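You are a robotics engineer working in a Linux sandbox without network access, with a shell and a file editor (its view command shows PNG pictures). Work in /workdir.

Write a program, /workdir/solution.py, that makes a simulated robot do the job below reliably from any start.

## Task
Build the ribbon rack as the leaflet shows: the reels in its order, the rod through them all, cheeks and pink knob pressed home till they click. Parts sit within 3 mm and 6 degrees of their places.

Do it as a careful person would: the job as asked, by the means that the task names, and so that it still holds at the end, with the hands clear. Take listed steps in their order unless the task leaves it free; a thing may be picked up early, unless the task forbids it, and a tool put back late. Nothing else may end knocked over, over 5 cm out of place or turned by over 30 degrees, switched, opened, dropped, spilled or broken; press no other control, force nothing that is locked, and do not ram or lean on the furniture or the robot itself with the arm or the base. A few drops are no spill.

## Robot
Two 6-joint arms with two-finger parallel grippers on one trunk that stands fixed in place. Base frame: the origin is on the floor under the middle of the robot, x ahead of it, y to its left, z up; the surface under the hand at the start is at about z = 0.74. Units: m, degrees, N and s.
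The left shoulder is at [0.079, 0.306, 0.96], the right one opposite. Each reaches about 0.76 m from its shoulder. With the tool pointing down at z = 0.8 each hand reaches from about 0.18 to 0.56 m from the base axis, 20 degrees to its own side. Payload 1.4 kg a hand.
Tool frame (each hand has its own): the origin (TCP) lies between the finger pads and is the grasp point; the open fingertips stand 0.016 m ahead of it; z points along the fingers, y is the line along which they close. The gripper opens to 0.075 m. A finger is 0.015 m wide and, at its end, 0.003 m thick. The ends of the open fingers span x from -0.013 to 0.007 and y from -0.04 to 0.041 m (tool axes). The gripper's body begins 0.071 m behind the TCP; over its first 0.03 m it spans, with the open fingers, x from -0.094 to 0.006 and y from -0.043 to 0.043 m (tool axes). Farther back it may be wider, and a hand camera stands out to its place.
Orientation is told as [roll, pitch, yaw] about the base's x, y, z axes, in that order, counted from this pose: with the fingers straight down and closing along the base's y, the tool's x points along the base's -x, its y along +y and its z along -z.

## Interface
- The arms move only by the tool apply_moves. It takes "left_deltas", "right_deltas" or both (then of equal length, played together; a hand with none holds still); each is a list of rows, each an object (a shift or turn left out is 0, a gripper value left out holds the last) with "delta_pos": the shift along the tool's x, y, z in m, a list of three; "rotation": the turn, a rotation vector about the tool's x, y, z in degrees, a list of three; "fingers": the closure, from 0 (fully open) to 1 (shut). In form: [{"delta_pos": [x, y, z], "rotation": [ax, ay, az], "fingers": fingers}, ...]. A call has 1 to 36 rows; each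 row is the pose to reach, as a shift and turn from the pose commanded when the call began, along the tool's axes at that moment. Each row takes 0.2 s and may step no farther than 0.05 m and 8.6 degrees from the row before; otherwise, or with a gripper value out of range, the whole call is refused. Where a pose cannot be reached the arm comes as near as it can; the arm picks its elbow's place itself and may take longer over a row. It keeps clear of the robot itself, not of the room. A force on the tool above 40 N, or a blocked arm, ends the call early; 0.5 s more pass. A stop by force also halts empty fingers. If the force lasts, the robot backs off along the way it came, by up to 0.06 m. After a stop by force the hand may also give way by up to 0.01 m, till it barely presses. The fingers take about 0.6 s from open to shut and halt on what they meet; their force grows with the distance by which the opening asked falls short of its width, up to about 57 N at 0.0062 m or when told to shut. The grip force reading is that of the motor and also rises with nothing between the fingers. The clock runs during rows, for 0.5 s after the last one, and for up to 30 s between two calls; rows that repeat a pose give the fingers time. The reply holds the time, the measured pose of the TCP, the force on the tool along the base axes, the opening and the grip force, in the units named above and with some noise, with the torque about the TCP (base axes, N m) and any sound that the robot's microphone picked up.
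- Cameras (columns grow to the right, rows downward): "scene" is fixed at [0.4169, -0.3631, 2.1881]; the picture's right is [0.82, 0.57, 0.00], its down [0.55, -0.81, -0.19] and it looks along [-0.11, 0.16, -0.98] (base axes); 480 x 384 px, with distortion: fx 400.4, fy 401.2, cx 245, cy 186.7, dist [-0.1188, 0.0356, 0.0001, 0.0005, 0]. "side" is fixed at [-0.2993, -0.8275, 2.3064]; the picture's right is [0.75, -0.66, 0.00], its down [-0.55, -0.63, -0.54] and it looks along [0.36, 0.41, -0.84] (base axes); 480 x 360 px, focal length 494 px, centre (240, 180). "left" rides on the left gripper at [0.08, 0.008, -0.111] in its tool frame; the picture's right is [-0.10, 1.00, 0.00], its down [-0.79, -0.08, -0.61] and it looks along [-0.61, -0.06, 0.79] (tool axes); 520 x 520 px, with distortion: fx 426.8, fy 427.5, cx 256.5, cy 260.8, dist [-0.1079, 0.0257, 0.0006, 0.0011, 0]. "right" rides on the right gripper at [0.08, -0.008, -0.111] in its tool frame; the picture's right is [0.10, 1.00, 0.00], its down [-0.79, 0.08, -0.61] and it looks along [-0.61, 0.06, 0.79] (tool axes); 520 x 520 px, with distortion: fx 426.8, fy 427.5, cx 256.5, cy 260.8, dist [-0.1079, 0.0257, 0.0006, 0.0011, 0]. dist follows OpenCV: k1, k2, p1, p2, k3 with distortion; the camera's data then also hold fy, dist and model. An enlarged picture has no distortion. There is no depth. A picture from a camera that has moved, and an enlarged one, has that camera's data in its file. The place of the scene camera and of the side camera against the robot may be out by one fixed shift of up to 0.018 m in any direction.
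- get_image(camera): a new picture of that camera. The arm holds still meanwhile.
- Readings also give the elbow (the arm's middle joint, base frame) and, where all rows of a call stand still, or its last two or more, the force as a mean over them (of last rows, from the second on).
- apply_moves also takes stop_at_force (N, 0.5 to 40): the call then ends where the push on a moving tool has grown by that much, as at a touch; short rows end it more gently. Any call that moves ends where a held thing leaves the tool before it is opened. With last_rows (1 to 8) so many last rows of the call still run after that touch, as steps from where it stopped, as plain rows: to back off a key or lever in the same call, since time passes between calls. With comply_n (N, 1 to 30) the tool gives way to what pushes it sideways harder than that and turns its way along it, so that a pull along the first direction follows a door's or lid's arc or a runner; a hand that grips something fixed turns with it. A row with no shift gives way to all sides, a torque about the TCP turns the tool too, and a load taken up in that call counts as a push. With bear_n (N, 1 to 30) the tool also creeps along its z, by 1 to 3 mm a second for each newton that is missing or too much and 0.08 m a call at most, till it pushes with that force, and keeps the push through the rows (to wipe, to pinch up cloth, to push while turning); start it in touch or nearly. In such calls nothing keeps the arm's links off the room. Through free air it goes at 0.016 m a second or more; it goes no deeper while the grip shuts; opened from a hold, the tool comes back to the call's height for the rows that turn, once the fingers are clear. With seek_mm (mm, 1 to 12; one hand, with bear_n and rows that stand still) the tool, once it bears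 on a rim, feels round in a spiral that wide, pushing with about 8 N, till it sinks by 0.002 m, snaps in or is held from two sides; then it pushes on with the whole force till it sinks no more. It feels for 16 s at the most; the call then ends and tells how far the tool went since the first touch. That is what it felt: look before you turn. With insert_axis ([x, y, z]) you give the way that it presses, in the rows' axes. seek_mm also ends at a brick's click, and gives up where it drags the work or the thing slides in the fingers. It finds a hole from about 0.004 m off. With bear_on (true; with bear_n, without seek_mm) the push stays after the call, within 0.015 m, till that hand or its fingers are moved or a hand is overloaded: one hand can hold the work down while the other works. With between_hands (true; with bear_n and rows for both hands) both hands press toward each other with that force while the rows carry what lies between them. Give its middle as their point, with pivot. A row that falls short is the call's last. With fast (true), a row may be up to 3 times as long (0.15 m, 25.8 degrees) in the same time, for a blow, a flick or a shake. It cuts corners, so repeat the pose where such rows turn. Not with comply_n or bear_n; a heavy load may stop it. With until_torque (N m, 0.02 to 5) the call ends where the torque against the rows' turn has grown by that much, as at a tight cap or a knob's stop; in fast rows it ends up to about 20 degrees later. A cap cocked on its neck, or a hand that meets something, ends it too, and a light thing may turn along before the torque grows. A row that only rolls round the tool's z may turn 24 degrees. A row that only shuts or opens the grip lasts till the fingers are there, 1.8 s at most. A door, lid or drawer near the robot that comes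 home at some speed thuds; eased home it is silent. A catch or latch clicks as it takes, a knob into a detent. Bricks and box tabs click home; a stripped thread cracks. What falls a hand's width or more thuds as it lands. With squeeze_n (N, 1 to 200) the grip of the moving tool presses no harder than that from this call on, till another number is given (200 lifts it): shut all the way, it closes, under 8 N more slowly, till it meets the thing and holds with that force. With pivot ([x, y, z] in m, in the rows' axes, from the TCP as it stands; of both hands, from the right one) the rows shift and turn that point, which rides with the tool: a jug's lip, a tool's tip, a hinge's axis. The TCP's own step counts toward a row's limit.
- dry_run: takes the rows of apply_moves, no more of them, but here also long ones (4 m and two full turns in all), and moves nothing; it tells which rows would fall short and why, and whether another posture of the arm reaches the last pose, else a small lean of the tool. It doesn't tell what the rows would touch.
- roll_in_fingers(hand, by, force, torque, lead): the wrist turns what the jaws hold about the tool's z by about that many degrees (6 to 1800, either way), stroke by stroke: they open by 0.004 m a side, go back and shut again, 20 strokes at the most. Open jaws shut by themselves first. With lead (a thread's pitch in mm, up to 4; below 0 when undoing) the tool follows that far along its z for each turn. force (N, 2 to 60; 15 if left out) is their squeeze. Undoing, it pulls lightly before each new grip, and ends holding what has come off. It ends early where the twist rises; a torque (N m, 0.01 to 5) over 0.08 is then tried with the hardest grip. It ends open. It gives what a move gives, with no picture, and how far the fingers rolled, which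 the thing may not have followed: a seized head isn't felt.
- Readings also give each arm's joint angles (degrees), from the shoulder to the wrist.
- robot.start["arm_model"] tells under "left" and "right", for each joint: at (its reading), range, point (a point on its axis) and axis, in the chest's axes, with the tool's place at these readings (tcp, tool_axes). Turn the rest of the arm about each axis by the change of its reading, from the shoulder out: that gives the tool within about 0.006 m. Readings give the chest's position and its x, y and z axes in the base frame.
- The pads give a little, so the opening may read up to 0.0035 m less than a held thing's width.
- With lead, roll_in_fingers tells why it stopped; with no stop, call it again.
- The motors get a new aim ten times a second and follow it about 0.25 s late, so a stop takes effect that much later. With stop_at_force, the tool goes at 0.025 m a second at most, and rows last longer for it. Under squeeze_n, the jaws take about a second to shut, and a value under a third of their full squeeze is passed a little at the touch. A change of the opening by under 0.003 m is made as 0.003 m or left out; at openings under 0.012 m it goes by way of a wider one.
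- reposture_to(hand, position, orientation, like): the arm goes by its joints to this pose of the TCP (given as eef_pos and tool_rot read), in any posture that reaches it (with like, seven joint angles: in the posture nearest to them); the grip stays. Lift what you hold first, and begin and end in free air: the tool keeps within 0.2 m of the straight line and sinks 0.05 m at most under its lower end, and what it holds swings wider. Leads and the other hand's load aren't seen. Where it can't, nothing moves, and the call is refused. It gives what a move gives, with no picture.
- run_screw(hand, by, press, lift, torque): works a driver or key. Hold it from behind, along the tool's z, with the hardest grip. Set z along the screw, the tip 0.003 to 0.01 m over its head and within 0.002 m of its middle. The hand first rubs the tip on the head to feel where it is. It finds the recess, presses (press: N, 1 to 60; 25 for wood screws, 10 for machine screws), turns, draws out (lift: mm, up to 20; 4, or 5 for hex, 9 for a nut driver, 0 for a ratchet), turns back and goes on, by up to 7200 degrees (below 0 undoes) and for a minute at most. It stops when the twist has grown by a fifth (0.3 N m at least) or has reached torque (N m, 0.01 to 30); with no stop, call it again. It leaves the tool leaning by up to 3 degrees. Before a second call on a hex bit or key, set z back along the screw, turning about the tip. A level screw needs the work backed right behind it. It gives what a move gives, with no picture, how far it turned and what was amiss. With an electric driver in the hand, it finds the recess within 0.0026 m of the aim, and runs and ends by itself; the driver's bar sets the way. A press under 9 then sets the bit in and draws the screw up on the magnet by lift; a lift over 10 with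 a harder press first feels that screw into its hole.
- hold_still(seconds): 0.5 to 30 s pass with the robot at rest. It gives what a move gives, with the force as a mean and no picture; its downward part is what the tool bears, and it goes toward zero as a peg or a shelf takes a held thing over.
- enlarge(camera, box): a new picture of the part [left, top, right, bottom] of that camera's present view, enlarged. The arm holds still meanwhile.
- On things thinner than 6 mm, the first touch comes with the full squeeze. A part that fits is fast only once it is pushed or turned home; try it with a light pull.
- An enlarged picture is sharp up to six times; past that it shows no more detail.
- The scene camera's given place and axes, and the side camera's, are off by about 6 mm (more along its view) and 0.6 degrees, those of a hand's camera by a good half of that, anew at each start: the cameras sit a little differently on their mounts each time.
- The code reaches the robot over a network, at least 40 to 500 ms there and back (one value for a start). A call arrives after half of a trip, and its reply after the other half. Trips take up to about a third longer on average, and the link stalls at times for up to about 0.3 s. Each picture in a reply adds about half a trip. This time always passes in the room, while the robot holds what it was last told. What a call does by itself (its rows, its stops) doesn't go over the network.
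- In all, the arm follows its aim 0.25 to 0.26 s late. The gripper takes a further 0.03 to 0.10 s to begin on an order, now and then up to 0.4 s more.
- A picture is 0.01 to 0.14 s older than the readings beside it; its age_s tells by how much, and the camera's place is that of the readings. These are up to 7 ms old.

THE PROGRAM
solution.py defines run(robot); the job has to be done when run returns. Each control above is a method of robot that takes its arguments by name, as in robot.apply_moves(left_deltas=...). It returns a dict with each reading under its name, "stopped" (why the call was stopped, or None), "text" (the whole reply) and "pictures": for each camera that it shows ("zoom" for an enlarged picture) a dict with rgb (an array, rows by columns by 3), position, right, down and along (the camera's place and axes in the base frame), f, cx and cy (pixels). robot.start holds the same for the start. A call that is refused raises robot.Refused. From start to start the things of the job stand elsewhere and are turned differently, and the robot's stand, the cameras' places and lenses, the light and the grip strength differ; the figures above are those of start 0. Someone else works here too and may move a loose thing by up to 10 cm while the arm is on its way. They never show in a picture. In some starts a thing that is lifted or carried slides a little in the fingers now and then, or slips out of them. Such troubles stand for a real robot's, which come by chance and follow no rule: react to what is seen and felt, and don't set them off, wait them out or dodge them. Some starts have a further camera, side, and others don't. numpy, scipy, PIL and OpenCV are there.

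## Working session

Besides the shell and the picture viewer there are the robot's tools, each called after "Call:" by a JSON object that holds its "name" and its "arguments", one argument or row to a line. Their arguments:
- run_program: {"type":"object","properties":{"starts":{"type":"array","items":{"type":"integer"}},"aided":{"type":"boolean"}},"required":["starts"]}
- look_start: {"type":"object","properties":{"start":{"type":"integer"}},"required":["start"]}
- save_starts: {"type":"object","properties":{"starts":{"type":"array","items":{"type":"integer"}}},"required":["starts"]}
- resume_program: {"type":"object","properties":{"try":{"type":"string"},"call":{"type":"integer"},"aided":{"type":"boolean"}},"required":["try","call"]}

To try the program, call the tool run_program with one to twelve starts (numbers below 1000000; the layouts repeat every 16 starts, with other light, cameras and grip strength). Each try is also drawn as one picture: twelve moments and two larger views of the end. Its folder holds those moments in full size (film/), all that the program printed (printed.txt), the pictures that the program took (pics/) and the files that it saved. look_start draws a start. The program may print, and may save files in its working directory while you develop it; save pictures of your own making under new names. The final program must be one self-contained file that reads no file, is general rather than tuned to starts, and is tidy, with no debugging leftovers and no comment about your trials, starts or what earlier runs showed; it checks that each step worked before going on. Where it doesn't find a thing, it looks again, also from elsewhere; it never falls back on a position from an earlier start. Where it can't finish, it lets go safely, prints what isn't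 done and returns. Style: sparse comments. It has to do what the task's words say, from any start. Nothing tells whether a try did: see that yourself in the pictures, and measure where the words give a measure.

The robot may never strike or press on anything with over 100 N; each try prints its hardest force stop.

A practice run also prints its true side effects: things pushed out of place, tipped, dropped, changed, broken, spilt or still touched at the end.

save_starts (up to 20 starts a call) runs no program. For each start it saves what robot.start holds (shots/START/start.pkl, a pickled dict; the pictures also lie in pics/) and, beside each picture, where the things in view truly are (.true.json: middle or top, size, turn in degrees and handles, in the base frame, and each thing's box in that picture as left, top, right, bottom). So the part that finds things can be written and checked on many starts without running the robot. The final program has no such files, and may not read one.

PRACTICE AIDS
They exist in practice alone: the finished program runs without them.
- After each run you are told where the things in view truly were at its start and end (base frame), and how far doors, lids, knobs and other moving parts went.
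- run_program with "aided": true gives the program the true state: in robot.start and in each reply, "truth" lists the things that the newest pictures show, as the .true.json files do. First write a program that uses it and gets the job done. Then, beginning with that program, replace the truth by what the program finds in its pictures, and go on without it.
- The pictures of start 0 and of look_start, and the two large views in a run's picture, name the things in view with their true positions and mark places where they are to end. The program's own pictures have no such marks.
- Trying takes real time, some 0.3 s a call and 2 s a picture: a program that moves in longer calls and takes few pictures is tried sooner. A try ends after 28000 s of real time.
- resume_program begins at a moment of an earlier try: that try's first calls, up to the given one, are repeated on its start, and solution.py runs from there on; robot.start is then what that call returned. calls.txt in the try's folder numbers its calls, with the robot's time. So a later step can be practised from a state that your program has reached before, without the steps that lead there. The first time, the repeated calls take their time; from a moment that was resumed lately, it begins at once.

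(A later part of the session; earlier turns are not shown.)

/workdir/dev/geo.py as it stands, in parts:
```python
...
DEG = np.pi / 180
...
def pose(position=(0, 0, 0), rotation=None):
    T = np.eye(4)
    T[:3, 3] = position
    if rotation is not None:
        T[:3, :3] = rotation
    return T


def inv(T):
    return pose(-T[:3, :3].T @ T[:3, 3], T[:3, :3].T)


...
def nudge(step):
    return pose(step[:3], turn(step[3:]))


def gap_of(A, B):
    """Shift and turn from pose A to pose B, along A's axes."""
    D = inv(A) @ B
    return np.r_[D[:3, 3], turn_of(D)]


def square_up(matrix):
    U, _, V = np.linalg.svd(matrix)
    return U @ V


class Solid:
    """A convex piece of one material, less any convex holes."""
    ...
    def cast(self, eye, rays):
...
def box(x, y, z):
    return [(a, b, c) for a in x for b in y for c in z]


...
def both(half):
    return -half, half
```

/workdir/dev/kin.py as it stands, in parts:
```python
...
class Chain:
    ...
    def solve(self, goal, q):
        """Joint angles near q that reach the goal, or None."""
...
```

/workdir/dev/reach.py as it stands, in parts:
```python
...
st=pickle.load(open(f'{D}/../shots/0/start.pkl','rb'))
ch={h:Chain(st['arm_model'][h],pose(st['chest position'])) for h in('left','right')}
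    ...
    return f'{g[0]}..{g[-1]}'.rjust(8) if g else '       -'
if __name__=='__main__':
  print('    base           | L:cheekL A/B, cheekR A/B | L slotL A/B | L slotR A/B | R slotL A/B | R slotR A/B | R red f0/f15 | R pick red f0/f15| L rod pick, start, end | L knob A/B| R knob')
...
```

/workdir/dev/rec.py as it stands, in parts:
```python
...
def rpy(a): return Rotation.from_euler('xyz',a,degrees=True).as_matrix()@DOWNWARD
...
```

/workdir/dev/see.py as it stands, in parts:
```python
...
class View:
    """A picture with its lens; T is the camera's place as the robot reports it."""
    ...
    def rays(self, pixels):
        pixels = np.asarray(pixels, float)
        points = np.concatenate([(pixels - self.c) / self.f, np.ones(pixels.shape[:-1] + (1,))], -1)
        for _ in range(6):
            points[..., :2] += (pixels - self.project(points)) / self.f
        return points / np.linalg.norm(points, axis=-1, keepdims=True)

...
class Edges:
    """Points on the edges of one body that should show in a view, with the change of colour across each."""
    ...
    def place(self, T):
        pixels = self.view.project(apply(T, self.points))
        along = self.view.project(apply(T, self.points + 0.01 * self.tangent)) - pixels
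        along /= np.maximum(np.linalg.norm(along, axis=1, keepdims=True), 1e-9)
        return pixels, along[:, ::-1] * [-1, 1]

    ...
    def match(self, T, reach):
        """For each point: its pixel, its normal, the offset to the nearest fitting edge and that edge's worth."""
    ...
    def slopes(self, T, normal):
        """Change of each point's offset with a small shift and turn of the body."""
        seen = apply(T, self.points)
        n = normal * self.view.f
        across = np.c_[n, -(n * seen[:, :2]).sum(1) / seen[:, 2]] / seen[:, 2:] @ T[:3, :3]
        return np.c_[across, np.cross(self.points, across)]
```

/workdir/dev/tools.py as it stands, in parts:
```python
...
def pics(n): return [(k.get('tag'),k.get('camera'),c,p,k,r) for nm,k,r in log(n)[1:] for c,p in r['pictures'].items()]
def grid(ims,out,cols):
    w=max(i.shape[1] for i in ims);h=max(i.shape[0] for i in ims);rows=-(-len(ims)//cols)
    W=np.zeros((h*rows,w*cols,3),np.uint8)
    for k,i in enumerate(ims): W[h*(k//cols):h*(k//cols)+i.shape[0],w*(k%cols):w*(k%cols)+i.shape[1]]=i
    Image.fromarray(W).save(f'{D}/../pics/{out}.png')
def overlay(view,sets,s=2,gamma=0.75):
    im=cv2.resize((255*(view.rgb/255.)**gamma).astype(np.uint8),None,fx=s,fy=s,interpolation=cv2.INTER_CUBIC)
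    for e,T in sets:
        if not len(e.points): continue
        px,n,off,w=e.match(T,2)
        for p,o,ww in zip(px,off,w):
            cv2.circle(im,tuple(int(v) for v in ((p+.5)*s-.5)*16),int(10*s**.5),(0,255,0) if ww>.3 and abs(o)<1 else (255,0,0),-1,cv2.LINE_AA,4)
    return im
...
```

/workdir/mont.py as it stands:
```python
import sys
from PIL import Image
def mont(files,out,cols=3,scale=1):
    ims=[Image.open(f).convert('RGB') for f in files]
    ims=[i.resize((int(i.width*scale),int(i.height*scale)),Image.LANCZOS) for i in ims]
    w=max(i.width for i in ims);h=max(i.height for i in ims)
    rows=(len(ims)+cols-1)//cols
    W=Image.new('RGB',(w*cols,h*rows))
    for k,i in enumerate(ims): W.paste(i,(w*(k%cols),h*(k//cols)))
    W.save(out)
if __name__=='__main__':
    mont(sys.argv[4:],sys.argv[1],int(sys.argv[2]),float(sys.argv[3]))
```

View /workdir/pics/m1.png

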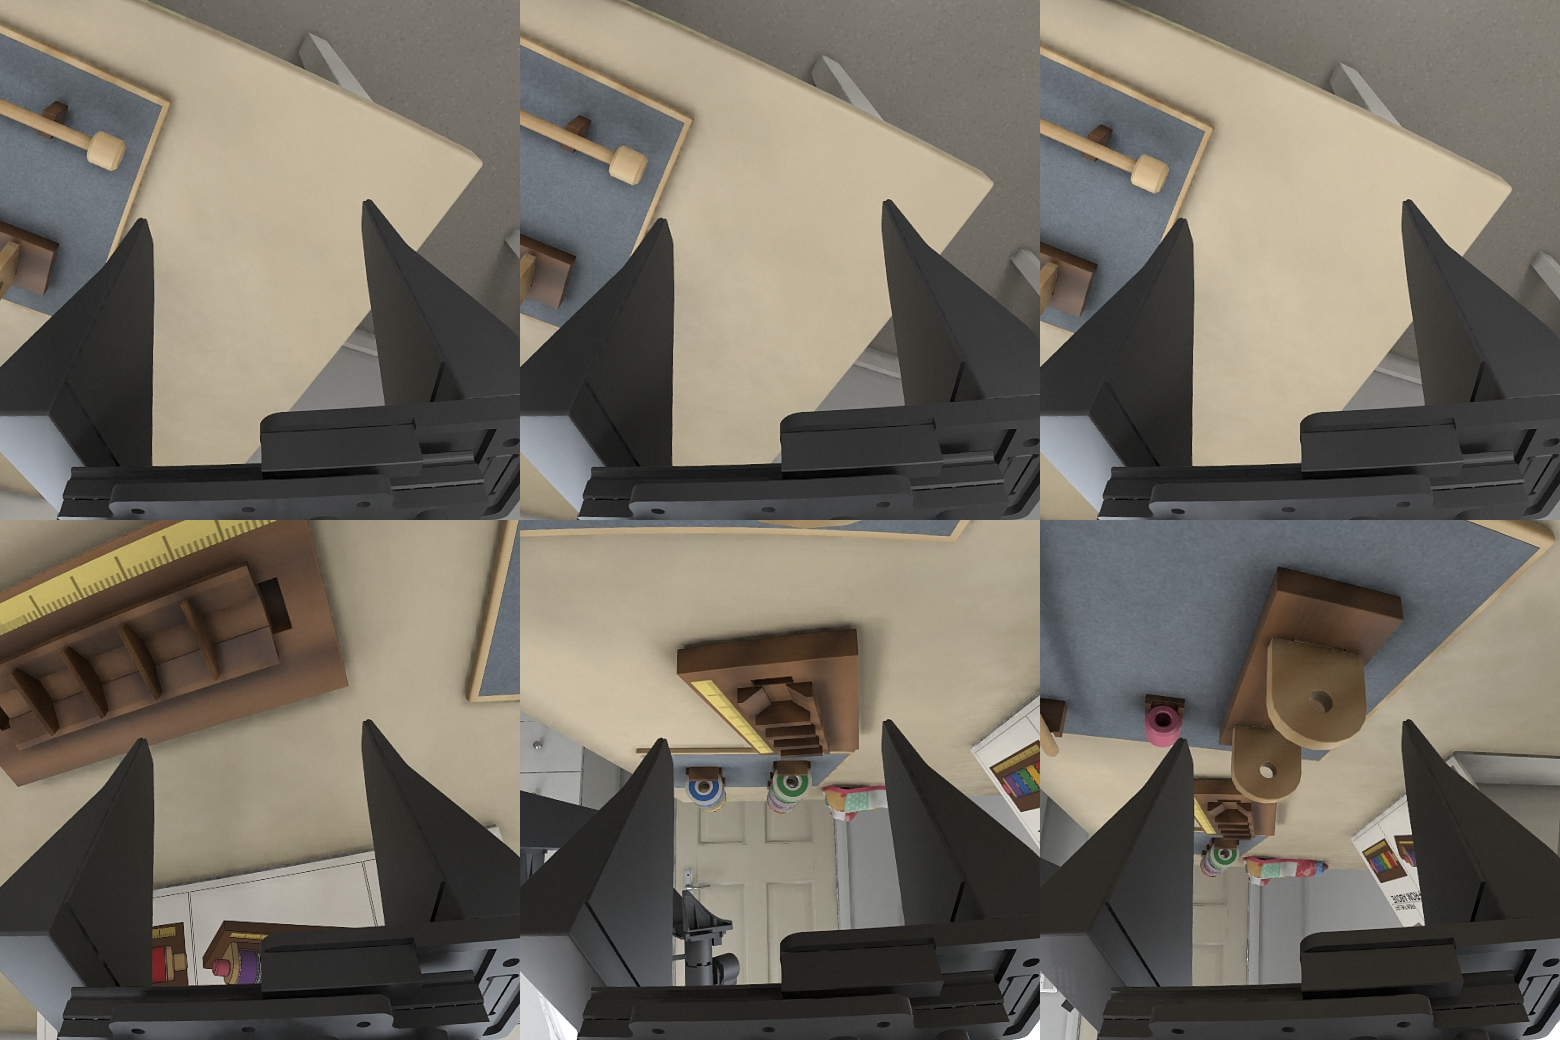

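```bash
cd /workdir/dev; python3 -c "
from reach import *
for h in ('left','right'):
  c=ch[h];print(h);print(np.degrees(c.limits).T);print(np.degrees(c.rest));print(c.points);print(c.axes);print(c.tool)
print(st['text'])
"; python3 reach.py
```

```text
left
[[-148.  -88.    2.  -88.    2. -118.]
 [ 173.  118.  175.   88.  178.  118.]]
[-17.1    7.84 101.36  72.42  89.97 -16.48]
[[0.06  0.3   0.919]
 [0.079 0.306 0.96 ]
 [0.114 0.316 1.221]
 [0.353 0.39  1.198]
 [0.389 0.401 1.123]
 [0.351 0.389 1.088]]
[[ 0.     0.    -1.   ]
 [-0.294  0.956  0.   ]
 [-0.294  0.956  0.   ]
 [-0.294  0.956  0.   ]
 [ 0.955  0.294 -0.028]
 [ 0.027  0.009  1.   ]]
[[-1.    -0.011 -0.027  0.303]
 [-0.011  1.    -0.009  0.388]
 [ 0.027 -0.009 -1.     0.959]
 [ 0.     0.     0.     1.   ]]
right
[[-148.  -88.    2.  -88.    2. -118.]
 [ 173.  118.  175.   88.  178.  118.]]
[-1.87 13.05 94.1  71.99 88.91 -3.29]
[[ 0.06  -0.3    0.919]
 [ 0.08  -0.301  0.96 ]
 [ 0.14  -0.303  1.217]
 [ 0.391 -0.311  1.202]
 [ 0.432 -0.312  1.129]
 [ 0.393 -0.31   1.093]]
[[ 0.     0.     1.   ]
 [ 0.033  0.999  0.   ]
 [ 0.033  0.999  0.   ]
 [ 0.033  0.999  0.   ]
 [-0.999  0.033 -0.015]
 [ 0.016  0.019 -1.   ]]
[[-1.    -0.025  0.016  0.351]
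 [-0.025  1.     0.018 -0.309]
 [-0.016  0.018 -1.     0.961]
 [ 0.     0.     0.     1.   ]]
time_s: 0.0
left_eef_pos: [0.3031, 0.3878, 0.9584]
left_tool_rot: [-0.5, 1.5, 0.6]
left_contact_force: [-0.4, 0.5, -0.3]
left_ft_torque: [0.0, 0.02, 0.0]
left_finger_gap: 0.0749
left_finger_force: 0.1
left_joint angles: [-17.1, 7.8, 0.0, 101.4, 72.4, 90.0, -16.5]
left_elbow: [0.1139, 0.3161, 1.2218]
right_eef_pos: [0.3508, -0.3089, 0.9613]
right_tool_rot: [1.0, -0.9, 1.4]
right_contact_force: [-0.8, 0.4, -0.3]
right_ft_torque: [-0.01, 0.0, -0.01]
right_finger_gap: 0.0749
right_finger_force: 0.0
right_joint angles: [-1.9, 13.0, 0.0, 94.1, 72.0, 88.9, -3.3]
right_elbow: [0.1397, -0.303, 1.217]
chest position: [-0.0, 0.0, 0.9599]
chest axes: [[1.0, 0.0, 0.0], [0.0, 1.0, 0.0], [0.0, 0.0, 1.0]]
    base           | L:cheekL A/B, cheekR A/B | L slotL A/B | L slotR A/B | R slotL A/B | R slotR A/B | R red f0/f15 | R pick red f0/f15| L rod pick, start, end | L knob A/B| R knob
 0 [ 0.45 -0.15] 0 |   -5..70  -30..45   -5..70  -30..65 |   20..70   20..70 |        -   60..70 |    0..70  -10..70 |  -10..70  -30..65 |  -15..70  -30..70 |   -30..0  -30..-5 |  -30..20  -30..70   15..70 |  -20..65  -30..65 |  -30..60
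 1 [0.44 0.07] -20 |   -5..70   -30..5  -10..70  -30..30 |   -5..70  -30..50 |    0..70  -15..70 |        -   40..70 |  -10..70   -5..70 |   35..70   25..70 |  -30..45  -30..45 |        -  -30..-5  -30..45 |  -25..60  -30..25 |  -10..70
 2 [0.56 0.04] -4 |   15..70        -   15..70        - |   20..70   40..70 |   40..70   60..70 |   65..70   65..70 |   25..70   35..70 |   60..70   45..70 |  -25..20  -30..45 |  -30..20        -   45..60 |   -5..70  -30..60 |   30..70
 3 [0.51 0.02] -22 |    5..70  -30..35    5..70  -25..60 |   15..70        - |   20..70   45..70 |        -   45..70 |    0..70    0..70 |   40..70   30..70 |  -30..40  -30..40 |  -30..20        -        - |  -10..65  -30..65 |   -5..70
 4 [0.38 0.  ] -4 |  -15..70  -30..45  -10..70  -30..70 |  -15..70  -30..70 |   10..70   10..70 |   15..70   10..70 |  -20..70  -25..70 |   10..70    0..70 |  -30..25  -30..20 |  -30..20  -30..35  -30..70 |  -25..60  -30..70 |  -30..70
 5 [ 0.47 -0.06] -1 |   -5..70  -30..60   -5..70  -25..70 |    5..70    5..70 |   45..70   40..70 |   20..70   20..70 |   -5..70  -25..70 |   15..70   -5..70 |  -30..35  -30..30 |  -30..35  -30..55    0..70 |  -20..65  -30..70 |  -30..70
 6 [0.47 0.  ] 11 |  -10..70  -30..25  -10..70  -30..45 |   -5..70  -10..70 |   40..70   30..70 |   25..70   30..70 |    5..70  -10..70 |   25..70    5..70 |  -30..40  -30..40 | -30..-10  -30..55  -15..70 |  -25..60  -30..45 |  -20..70
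 7 [ 0.52 -0.14] 6 |    0..70  -25..70   10..70    0..70 |   30..70   30..70 |        -        - |   15..70   15..70 |    5..70  -30..55 |   10..70  -20..70 |  -30..-5 -30..-10 |  -30..55  -25..70   30..70 |  -10..70  -20..70 |  -30..50
 8 [ 0.48 -0.05] -2 |    5..70  -25..55   10..70    5..70 |   10..70    5..70 |   45..70   45..70 |   20..70   25..70 |   -5..70  -20..70 |   20..70    0..70 |  -30..40  -30..40 |  -30..40  -30..55    5..70 |  -10..70  -25..70 |  -25..70
 9 [ 0.42 -0.13] -12 |    0..70  -30..65    5..70  -10..70 |   10..70   10..70 |   45..70   50..70 |   -5..70   -5..70 |  -20..70  -30..70 |  -10..70  -20..70 | -30..-10 -30..-15 |  -30..45  -30..55    5..70 |  -15..70  -30..70 |  -30..70
10 [ 0.51 -0.04] -14 |    5..70  -30..30    5..70  -30..55 |   20..70   45..65 |   40..70   60..70 |   40..70   35..70 |    0..70   -5..70 |   30..70   20..70 |  -30..25  -30..25 |  -30..15        -        - |  -10..65  -30..60 |  -10..70
11 [0.51 0.02] 2 |    5..70  -30..65   10..70    0..70 |    5..70    0..70 |   35..70   40..70 |   45..70   50..70 |   15..70   15..70 |   45..70   25..70 |  -30..50  -30..45 |  -30..45  -30..45   -5..70 |  -10..70  -30..70 |   10..70
12 [0.42 0.02] -6 |  -20..65  -30..25  -20..65  -30..50 |  -10..70  -30..70 |   10..70   10..70 |   25..70   20..70 |  -15..70  -15..70 |   20..70    5..70 |  -30..30  -30..25 | -30..-10  -30..30  -30..70 |  -30..45  -30..45 |  -20..70
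13 [0.42 0.06] 3 |  -15..70  -30..35  -15..70  -30..55 |  -15..70  -30..70 |    5..70    5..70 |   30..70   30..70 |   -5..70  -10..70 |   25..70   10..70 |  -30..40  -30..40 |   -30..5  -30..30  -30..70 |  -30..60  -30..55 |  -15..70
14 [0.47 0.02] 6 |   -5..70  -30..45    0..70  -30..70 |   -5..70  -15..70 |   30..70   25..70 |   30..70   35..70 |    5..70   -5..70 |   30..70   10..70 |  -30..25  -30..20 |  -30..25  -30..45  -20..70 |  -20..65  -30..70 |  -10..70
15 [ 0.49 -0.06] -18 |    5..70  -30..25    5..70  -30..45 |   20..70   40..65 |   35..70   55..70 |   30..70   25..70 |  -10..70  -15..70 |   20..70   10..70 |  -30..30  -30..25 |   -30..5        -   45..50 |  -15..65  -30..50 |  -20..70
```

Call:
{"name": "look_start", "arguments": {
  "start": 2
}}

```text
time_s: 0.0
left_eef_pos: [0.2501, 0.1028, 1.0235]
left_tool_rot: [-1.2, 0.2, -1.0]
left_contact_force: [0.8, -0.6, -0.1]
left_ft_torque: [-0.02, -0.02, -0.03]
left_finger_gap: 0.0751
left_finger_force: 0.2
left_joint angles: [39.6, 7.7, 0.0, 86.5, 85.2, 88.9, 38.7]
left_elbow: [0.1029, 0.265, 1.222]
right_eef_pos: [0.2729, -0.4426, 0.96]
right_tool_rot: [0.6, 1.7, -0.8]
right_contact_force: [0.0, -0.4, 0.4]
right_ft_torque: [0.02, -0.02, -0.03]
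right_finger_gap: 0.0751
right_finger_force: 0.0
right_joint angles: [-29.0, 6.6, 0.0, 102.4, 72.7, 90.3, -28.1]
right_elbow: [0.104, -0.324, 1.222]
chest position: [-0.0, 0.0001, 0.9601]
chest axes: [[1.0, 0.0, 0.0], [0.0, 1.0, 0.0], [0.0, 0.0, 1.0]]
pictures: runs/009_start2/pics/000_scene.png, runs/009_start2/pics/000_right.png, runs/009_start2/pics/000_left.png, runs/009_start2/pics/000_side.png
```

```bash
cd /workdir; python3 mont.py pics/m1.png 2 2 runs/009_start2/pics/000_scene.png runs/009_start2/pics/000_side.png
```

```text
(no output)
```

View /workdir/pics/m1.png

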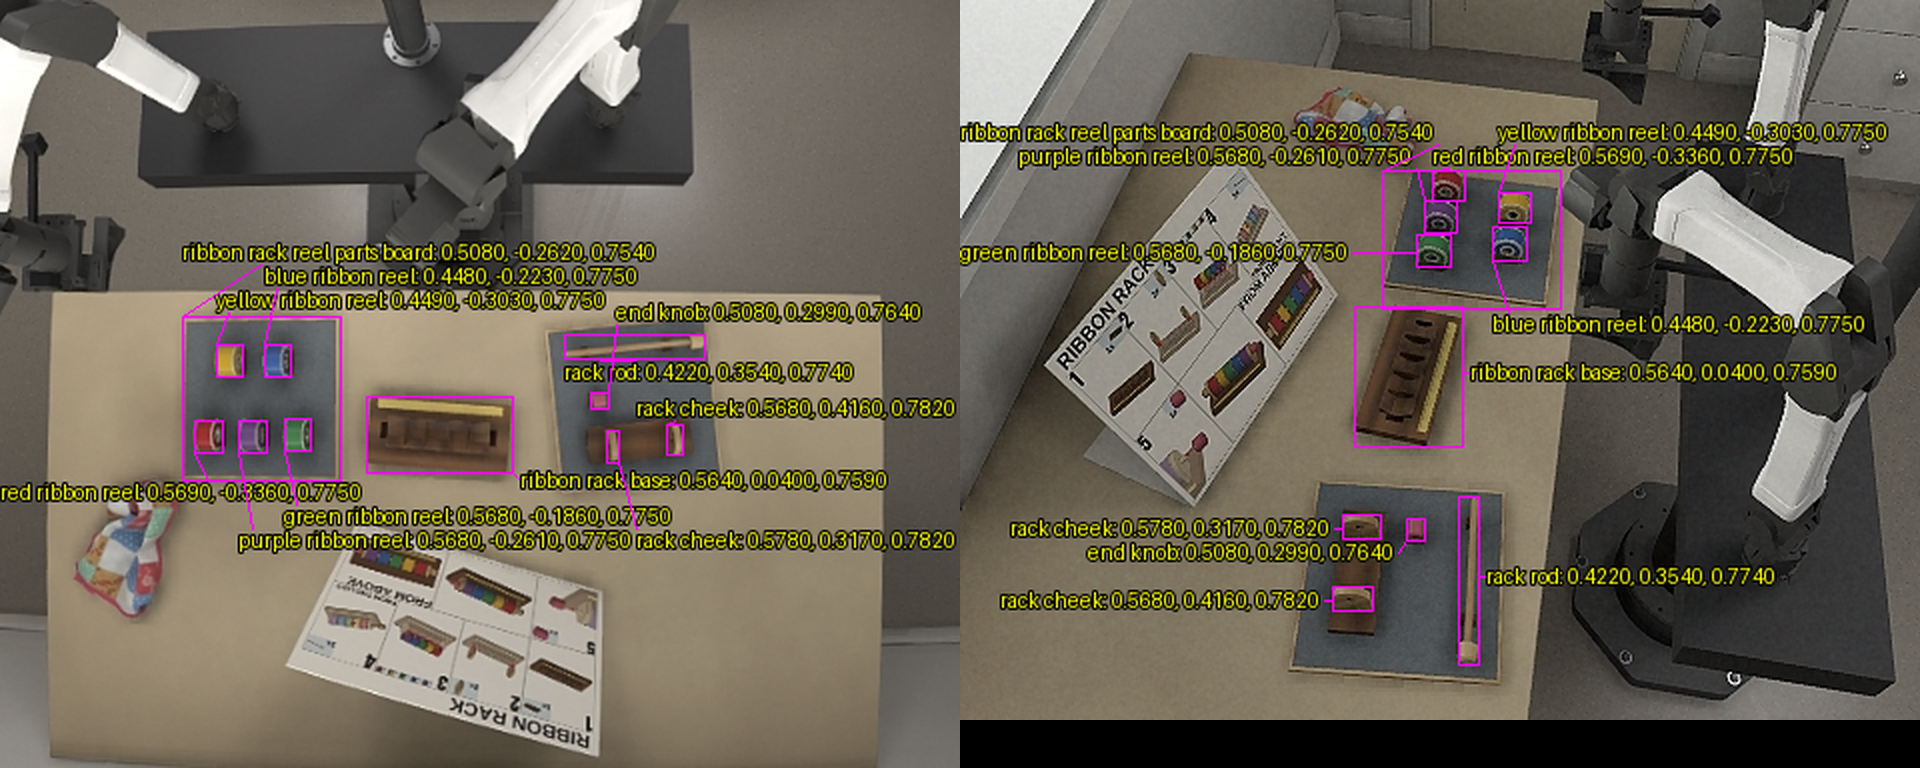

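```bash
cd /workdir/dev; cat > t13.py <<'E'
from tools import *
P=[p for p in pics('008') if p[0]=='fingers']
for p in P: print(p[1],p[4]['state'][p[1]+'_finger_gap'])
ims=[cv2.resize((255*(p[3]['rgb']/255.)**.5).astype(np.uint8)[150:],None,fx=1.6,fy=1.6,interpolation=cv2.INTER_CUBIC) for p in P]
grid([ims[i] for i in (0,1,4,5,8,9)],'m1',2)
E
python3 t13.py
```

```text
left 0.0751
right 0.0751
left 0.0529
right 0.0529
left 0.03
right 0.03
left 0.01
right 0.01
left 0.0
right 0.0
```

View /workdir/pics/m1.png

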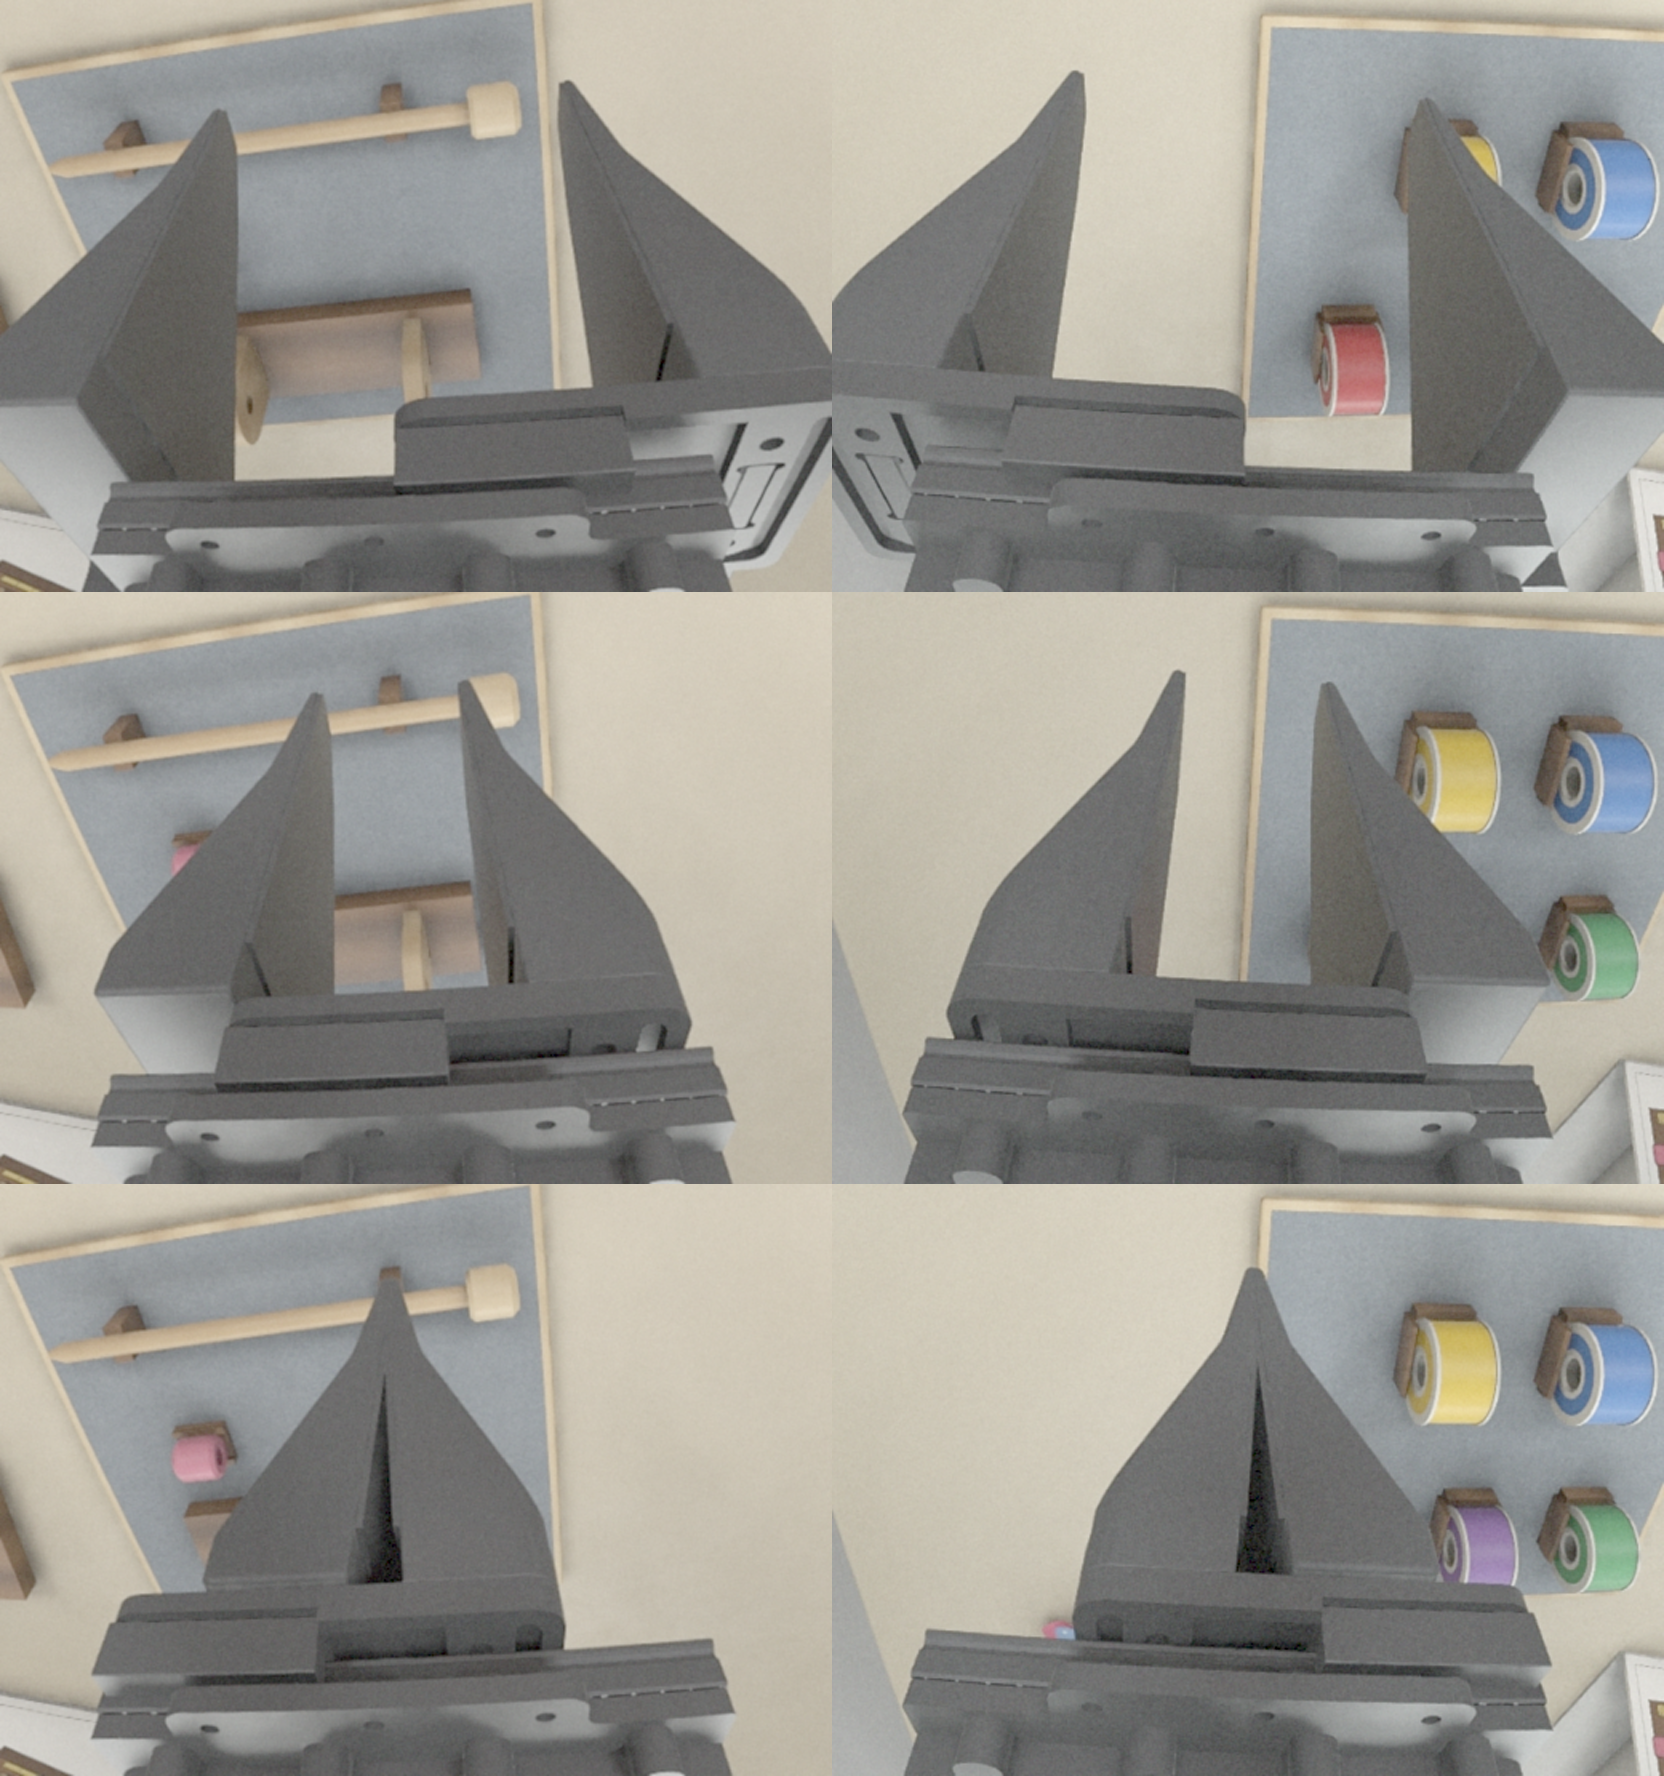

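```bash
cd /workdir/dev; cat > fing.py <<'E'
from tools import *
from scipy.spatial import cKDTree
from types import SimpleNamespace as NS
FP=dict(tx0=-5,tx1=6,t0=2.5,z1=-12,a0=-22,a1=7,t1=7,z2=-48,b0=-60,b1=7,t2=32,i2=2,z3=-60,c0=-90,c1=7,t3=36,i3=4,
  kx=9,kz0=-60,kz1=-66,ky0=-41,ky1=36,rx=-3,rz=-72,ry=43)
if os.path.exists(D+'/fing.json'): FP.update(json.load(open(D+'/fing.json')))
def hand_m(p,gap,m):
    S=[]
    rings=[box((p.tx0,p.tx1),(0,p.t0),(16,)),box((p.a0,p.a1),(0,p.t1),(p.z1,)),box((p.b0,p.b1),(p.i2,p.t2),(p.z2,)),box((p.c0,p.c1),(p.i3,p.t3),(p.z3,))]
    for s in(-1,1):
        for a,b in zip(rings,rings[1:]):
            S.append(Solid((np.array(a+b,float)+[0,gap/2,0])*[1,s,1],'hand'))
    S.append(Solid((np.array(box((-20,p.kx),(p.ky0,p.ky1),(p.kz0,p.kz1)),float)+[0,gap/2,0])*[1,m,1],'hand'))
    S.append(Solid(box((-90,p.rx),both(p.ry),(p.rz,-90)),'hand'))
    return S
def verts(S): return np.concatenate([q.points for q in S])
def gather():
    G=[]
    P=[p for p in pics('008') if p[0]=='fingers']
    for h in('left','right'):
        G.append([h,[(View(p[3]),p[4]['state'][h+'_finger_gap']*1000,pose(p[4]['state'][h+'_eef_pos'],rpy(p[4]['state'][h+'_tool_rot']))) for p in P if p[1]==h],np.eye(4)])
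    for s in range(16):
        if s==2: continue
        st=pickle.load(open(f'{D}/../shots/{s}/start.pkl','rb'))
        for h in('left','right'):
            G.append([h,[(View(st['pictures'][h]),st[h+'_finger_gap']*1000,pose(st[h+'_eef_pos'],rpy(st[h+'_tool_rot'])))],np.eye(4)])
    return G
def mount(G,h): 
    Ts=[inv(T)@v.T for g in G if g[0]==h for v,_,T in g[1]]
    return pose(np.mean([T[:3,3] for T in Ts],0),square_up(np.mean([T[:3,:3] for T in Ts],0)))
def edges(v,S,T):
    e=Edges(v,S,T,[],np.zeros(3),5)
    px,n=e.place(T)
    d=cast([(S,T)],v.rays(px+n*2.5))[0]
    e.change=np.where(np.isinf(d),1,-1)[:,None]*np.ones(3)/3**.5
    k=e.weight>.9
    for a in('points','tangent','change','vague','weight'): setattr(e,a,getattr(e,a)[k])
    e.vague[:]=False
    return e
if __name__=='__main__':
    G=gather();M={h:mount(G,h) for h in('left','right')};print(M)
    names=list(FP);n=len(names);FP0=dict(FP)
    for reach in (30,24,16,12,8,6,4,3,2,2):
        N=n+6*len(G);H=np.zeros((N,N));g=np.zeros(N);H[:n,:n]+=np.eye(n)/(.1*reach+.3)**2;rs=[]
        for i,(h,obs,E) in enumerate(G):
            m=1 if h=='left' else -1
            sl=slice(n+6*i,n+6*i+6);P=np.diag(1/np.array([.0025]*3+[.004]*3)**2);H[sl,sl]+=P;g[sl]-=P@gap_of(np.eye(4),E)
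            for v,gap,_ in obs:
                gap=round(gap,0) if gap>74 else gap
                key=(reach,gap,m);C=globals().setdefault('C',{})
                if key not in C:
                    S=hand_m(NS(**FP),gap,m);V=verts(S)
                    dV=np.array([(verts(hand_m(NS(**dict(FP,**{k:FP[k]+.05})),gap,m))-V)/.05 for k in names])
                    EI=[];o=0
                    for q in S: EI.append(cKDTree(q.points).query(q.ends)[1]+o);o+=len(q.points)
                    C[key]=S,V,dV,np.concatenate(EI)
                S,V,dV,EI=C[key];A=V[EI[:,0]];Tn=V[EI[:,1]]-A;tree=cKDTree(Tn)
                T=inv(M[h]@E);e=edges(v,S,T)
                px,nn,off,w=e.match(T,reach);J=e.slopes(T,nn)
                dP=np.zeros((len(px),n,3))
                for k,c in enumerate(tree.query_ball_point(e.tangent,1e-9)):
                    c=np.array(c);f=((e.points[k]-A[c])*Tn[c]).sum(1)/(Tn[c]**2).sum(1)
                    j=np.linalg.norm(A[c]+np.clip(f,0,1)[:,None]*Tn[c]-e.points[k],axis=1).argmin()
                    dP[k]=dV[:,EI[c[j],0]]*(1-f[j])+dV[:,EI[c[j],1]]*f[j]
                R,t=M[h][:3,:3],M[h][:3,3]
                Ad=np.block([[R,np.cross(t,R.T).T],[np.zeros((3,3)),R]])
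                Jf=np.zeros((len(px),N));Jf[:,:n]=(dP*J[:,None,:3]).sum(2);Jf[:,sl]=-J@Ad
                rs.append(off[w>.3])
                w=w/(1+(off/(.35*reach))**2)/(.35*reach)**2*(3 if len(obs)>1 else 1)*.3
                H+=Jf.T@(Jf*w[:,None]);g+=Jf.T@(w*off)
        d=np.linalg.solve(H,g)
        for k,m in enumerate(names): FP[m]+=d[k]
        for i,o in enumerate(G): o[2]=o[2]@nudge(d[n+6*i:n+6*i+6])
        print(reach,np.median(np.abs(np.concatenate(rs))),' '.join(f'{m}={FP[m]:.1f}' for m in names))
    json.dump(FP,open(D+'/fing.json','w'))
    A=np.array([gap_of(np.eye(4),g[2]) for g in G])*np.r_[[1000]*3,[1/DEG]*3];print(A);print(A[::2].mean(0),A[1::2].mean(0),A.std(0))
    ims=[]
    for i,j in((0,0),(1,2),(0,4),(4,0),(7,0),(12,0)):
        h,obs,E=G[i];v,gap,_=obs[j];T=inv(M[h]@E);ims.append(overlay(v,[(edges(v,hand_m(NS(**FP),gap,1 if h=='left' else -1),T),T)],1.6,.5)[240:])
    grid(ims,'m1',2)
E
time python3 fing.py
```

```text
{'left': array([[-0.097, -0.787, -0.609,  0.081],
       [ 0.995, -0.077, -0.06 ,  0.008],
       [ 0.   , -0.612,  0.791, -0.111],
       [ 0.   ,  0.   ,  0.   ,  1.   ]]), 'right': array([[ 0.098, -0.787, -0.609,  0.08 ],
       [ 0.995,  0.077,  0.06 , -0.008],
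       [ 0.   , -0.612,  0.791, -0.111],
       [ 0.   ,  0.   ,  0.   ,  1.   ]])}
30 8.617230027914047 tx0=-5.6 tx1=6.0 t0=3.1 z1=-11.9 a0=-25.5 a1=6.7 t1=7.9 z2=-45.7 b0=-59.8 b1=1.0 t2=32.7 i2=2.5 z3=-59.3 c0=-90.0 c1=8.8 t3=34.2 i3=4.0 kx=5.9 kz0=-59.0 kz1=-65.8 ky0=-38.9 ky1=39.6 rx=-4.4 rz=-70.4 ry=42.3
24 4.190766379237175 tx0=-6.4 tx1=6.4 t0=2.7 z1=-13.1 a0=-27.3 a1=7.4 t1=7.4 z2=-46.1 b0=-60.1 b1=0.7 t2=29.4 i2=2.8 z3=-59.4 c0=-90.0 c1=9.9 t3=32.6 i3=2.2 kx=4.6 kz0=-58.7 kz1=-66.7 ky0=-37.1 ky1=40.3 rx=-6.6 rz=-69.1 ry=43.0
16 2.068156696856022 tx0=-6.7 tx1=6.4 t0=2.4 z1=-12.8 a0=-27.2 a1=7.3 t1=7.2 z2=-48.3 b0=-60.8 b1=2.9 t2=26.7 i2=2.6 z3=-59.3 c0=-89.9 c1=9.9 t3=32.1 i3=3.1 kx=4.2 kz0=-58.5 kz1=-67.7 ky0=-36.0 ky1=39.8 rx=-8.1 rz=-68.2 ry=43.0
12 1.416722148656845 tx0=-6.8 tx1=6.3 t0=2.3 z1=-12.2 a0=-26.8 a1=6.8 t1=7.3 z2=-50.2 b0=-61.4 b1=4.3 t2=25.6 i2=2.4 z3=-58.8 c0=-89.9 c1=9.6 t3=32.4 i3=3.1 kx=4.3 kz0=-58.7 kz1=-68.3 ky0=-35.5 ky1=39.6 rx=-8.7 rz=-67.7 ry=42.7
8 1.1024181544780731 tx0=-6.7 tx1=6.2 t0=2.3 z1=-11.7 a0=-26.5 a1=6.5 t1=7.3 z2=-51.2 b0=-62.7 b1=5.0 t2=25.3 i2=2.6 z3=-58.4 c0=-89.9 c1=9.1 t3=32.7 i3=3.3 kx=4.4 kz0=-58.9 kz1=-68.7 ky0=-35.3 ky1=39.5 rx=-8.8 rz=-67.5 ry=42.4
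6 0.9326839223504066 tx0=-6.5 tx1=6.2 t0=2.3 z1=-11.4 a0=-26.2 a1=6.4 t1=7.3 z2=-51.7 b0=-63.8 b1=5.4 t2=25.0 i2=2.9 z3=-58.0 c0=-89.9 c1=8.6 t3=33.0 i3=3.4 kx=4.4 kz0=-59.0 kz1=-68.9 ky0=-35.3 ky1=39.5 rx=-9.3 rz=-67.0 ry=42.4
4 0.7558008879423141 tx0=-6.5 tx1=6.2 t0=2.4 z1=-11.3 a0=-26.0 a1=6.3 t1=7.3 z2=-52.3 b0=-64.2 b1=5.7 t2=24.9 i2=2.9 z3=-57.6 c0=-90.0 c1=8.0 t3=33.4 i3=3.4 kx=4.3 kz0=-59.2 kz1=-69.1 ky0=-35.2 ky1=39.6 rx=-10.0 rz=-66.6 ry=42.5
3 0.5818729400634766 tx0=-6.4 tx1=6.3 t0=2.4 z1=-11.2 a0=-25.7 a1=6.2 t1=7.4 z2=-52.5 b0=-64.6 b1=5.9 t2=24.8 i2=2.9 z3=-57.2 c0=-90.0 c1=7.5 t3=33.8 i3=3.4 kx=4.2 kz0=-59.3 kz1=-69.2 ky0=-35.2 ky1=39.6 rx=-10.5 rz=-66.2 ry=42.7
2 0.4357706606388092 tx0=-6.3 tx1=6.3 t0=2.4 z1=-11.1 a0=-25.5 a1=6.1 t1=7.5 z2=-52.6 b0=-64.9 b1=5.9 t2=24.9 i2=3.0 z3=-56.8 c0=-90.0 c1=7.1 t3=34.3 i3=3.4 kx=4.1 kz0=-59.5 kz1=-69.3 ky0=-35.2 ky1=39.6 rx=-11.1 rz=-65.9 ry=42.9
2 0.44323837757110596 tx0=-6.1 tx1=6.4 t0=2.4 z1=-11.1 a0=-25.1 a1=6.1 t1=7.6 z2=-52.6 b0=-65.1 b1=5.8 t2=25.1 i2=3.1 z3=-56.5 c0=-90.1 c1=6.6 t3=34.8 i3=3.4 kx=4.1 kz0=-59.6 kz1=-69.4 ky0=-35.2 ky1=39.7 rx=-11.7 rz=-65.6 ry=43.3
[[ 3.606 -0.042 -2.292  0.338  0.217 -0.202]
 [-2.006  1.026 -1.484  0.155 -0.119  0.441]
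 [ 1.202  1.569  1.467  0.164 -0.246  0.043]
 [ 2.667 -0.14  -3.053  0.086  0.077 -0.061]
 [-0.107  0.456  0.64   0.095  0.013  0.037]
 [-1.423 -2.744 -3.524 -0.066 -0.191  0.016]
 [-2.305  0.384 -0.379 -0.031 -0.233  0.121]
 [-2.895 -4.865  3.25  -0.13  -0.164  0.158]
 [-3.12   2.759  0.288 -0.032  0.101  0.271]
 [-0.298 -0.034  2.801 -0.061  0.032 -0.188]
 [ 1.829 -1.862  4.063 -0.197 -0.098  0.282]
 [-2.118 -0.83   2.861  0.055 -0.081  0.092]
 [ 1.451  0.157 -0.512  0.092 -0.196 -0.325]
 [ 0.807  0.816  1.918 -0.259  0.163  0.053]
 [ 1.303  0.008  0.249  0.057 -0.115  0.021]
 [-0.981  0.049 -2.738 -0.001  0.194  0.046]
 [-2.696  0.095 -0.684 -0.207 -0.288 -0.214]
 [-1.748 -0.694 -2.414 -0.024 -0.111  0.116]
 [ 2.008  2.875  0.128 -0.025 -0.093 -0.04 ]
 [-2.774  0.412 -2.479 -0.126 -0.05   0.128]
 [ 3.686 -3.666 -6.537 -0.189  0.106 -0.269]
 [ 1.479  0.244  1.171  0.058 -0.071  0.422]
 [ 3.115 -0.485 -0.669 -0.151  0.197 -0.174]
 [-1.314  1.551  4.543  0.119 -0.161  0.247]
 [-0.291 -2.371  2.411 -0.077 -0.317 -0.27 ]
 [-1.825  4.201  3.144  0.108  0.02  -0.001]
 [ 0.803  1.508  5.376 -0.16  -0.228 -0.038]
 [-1.223 -0.83  -0.918  0.118  0.045  0.216]
 [-1.106 -1.356  1.367 -0.045  0.026 -0.147]
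 [-0.353 -1.82  -2.574  0.162  0.067  0.166]
 [ 3.15  -1.331 -3.717 -0.063  0.116 -0.33 ]
 [-2.023 -2.818  0.764  0.285 -0.172 -0.286]]
[ 0.783 -0.081  0.075 -0.027 -0.065 -0.077] [-1.002 -0.405  0.079  0.03  -0.033  0.098] [2.048 1.869 2.695 0.141 0.148 0.207]
real	0m16.555s
user	0m29.691s
sys	0m0.224s
```

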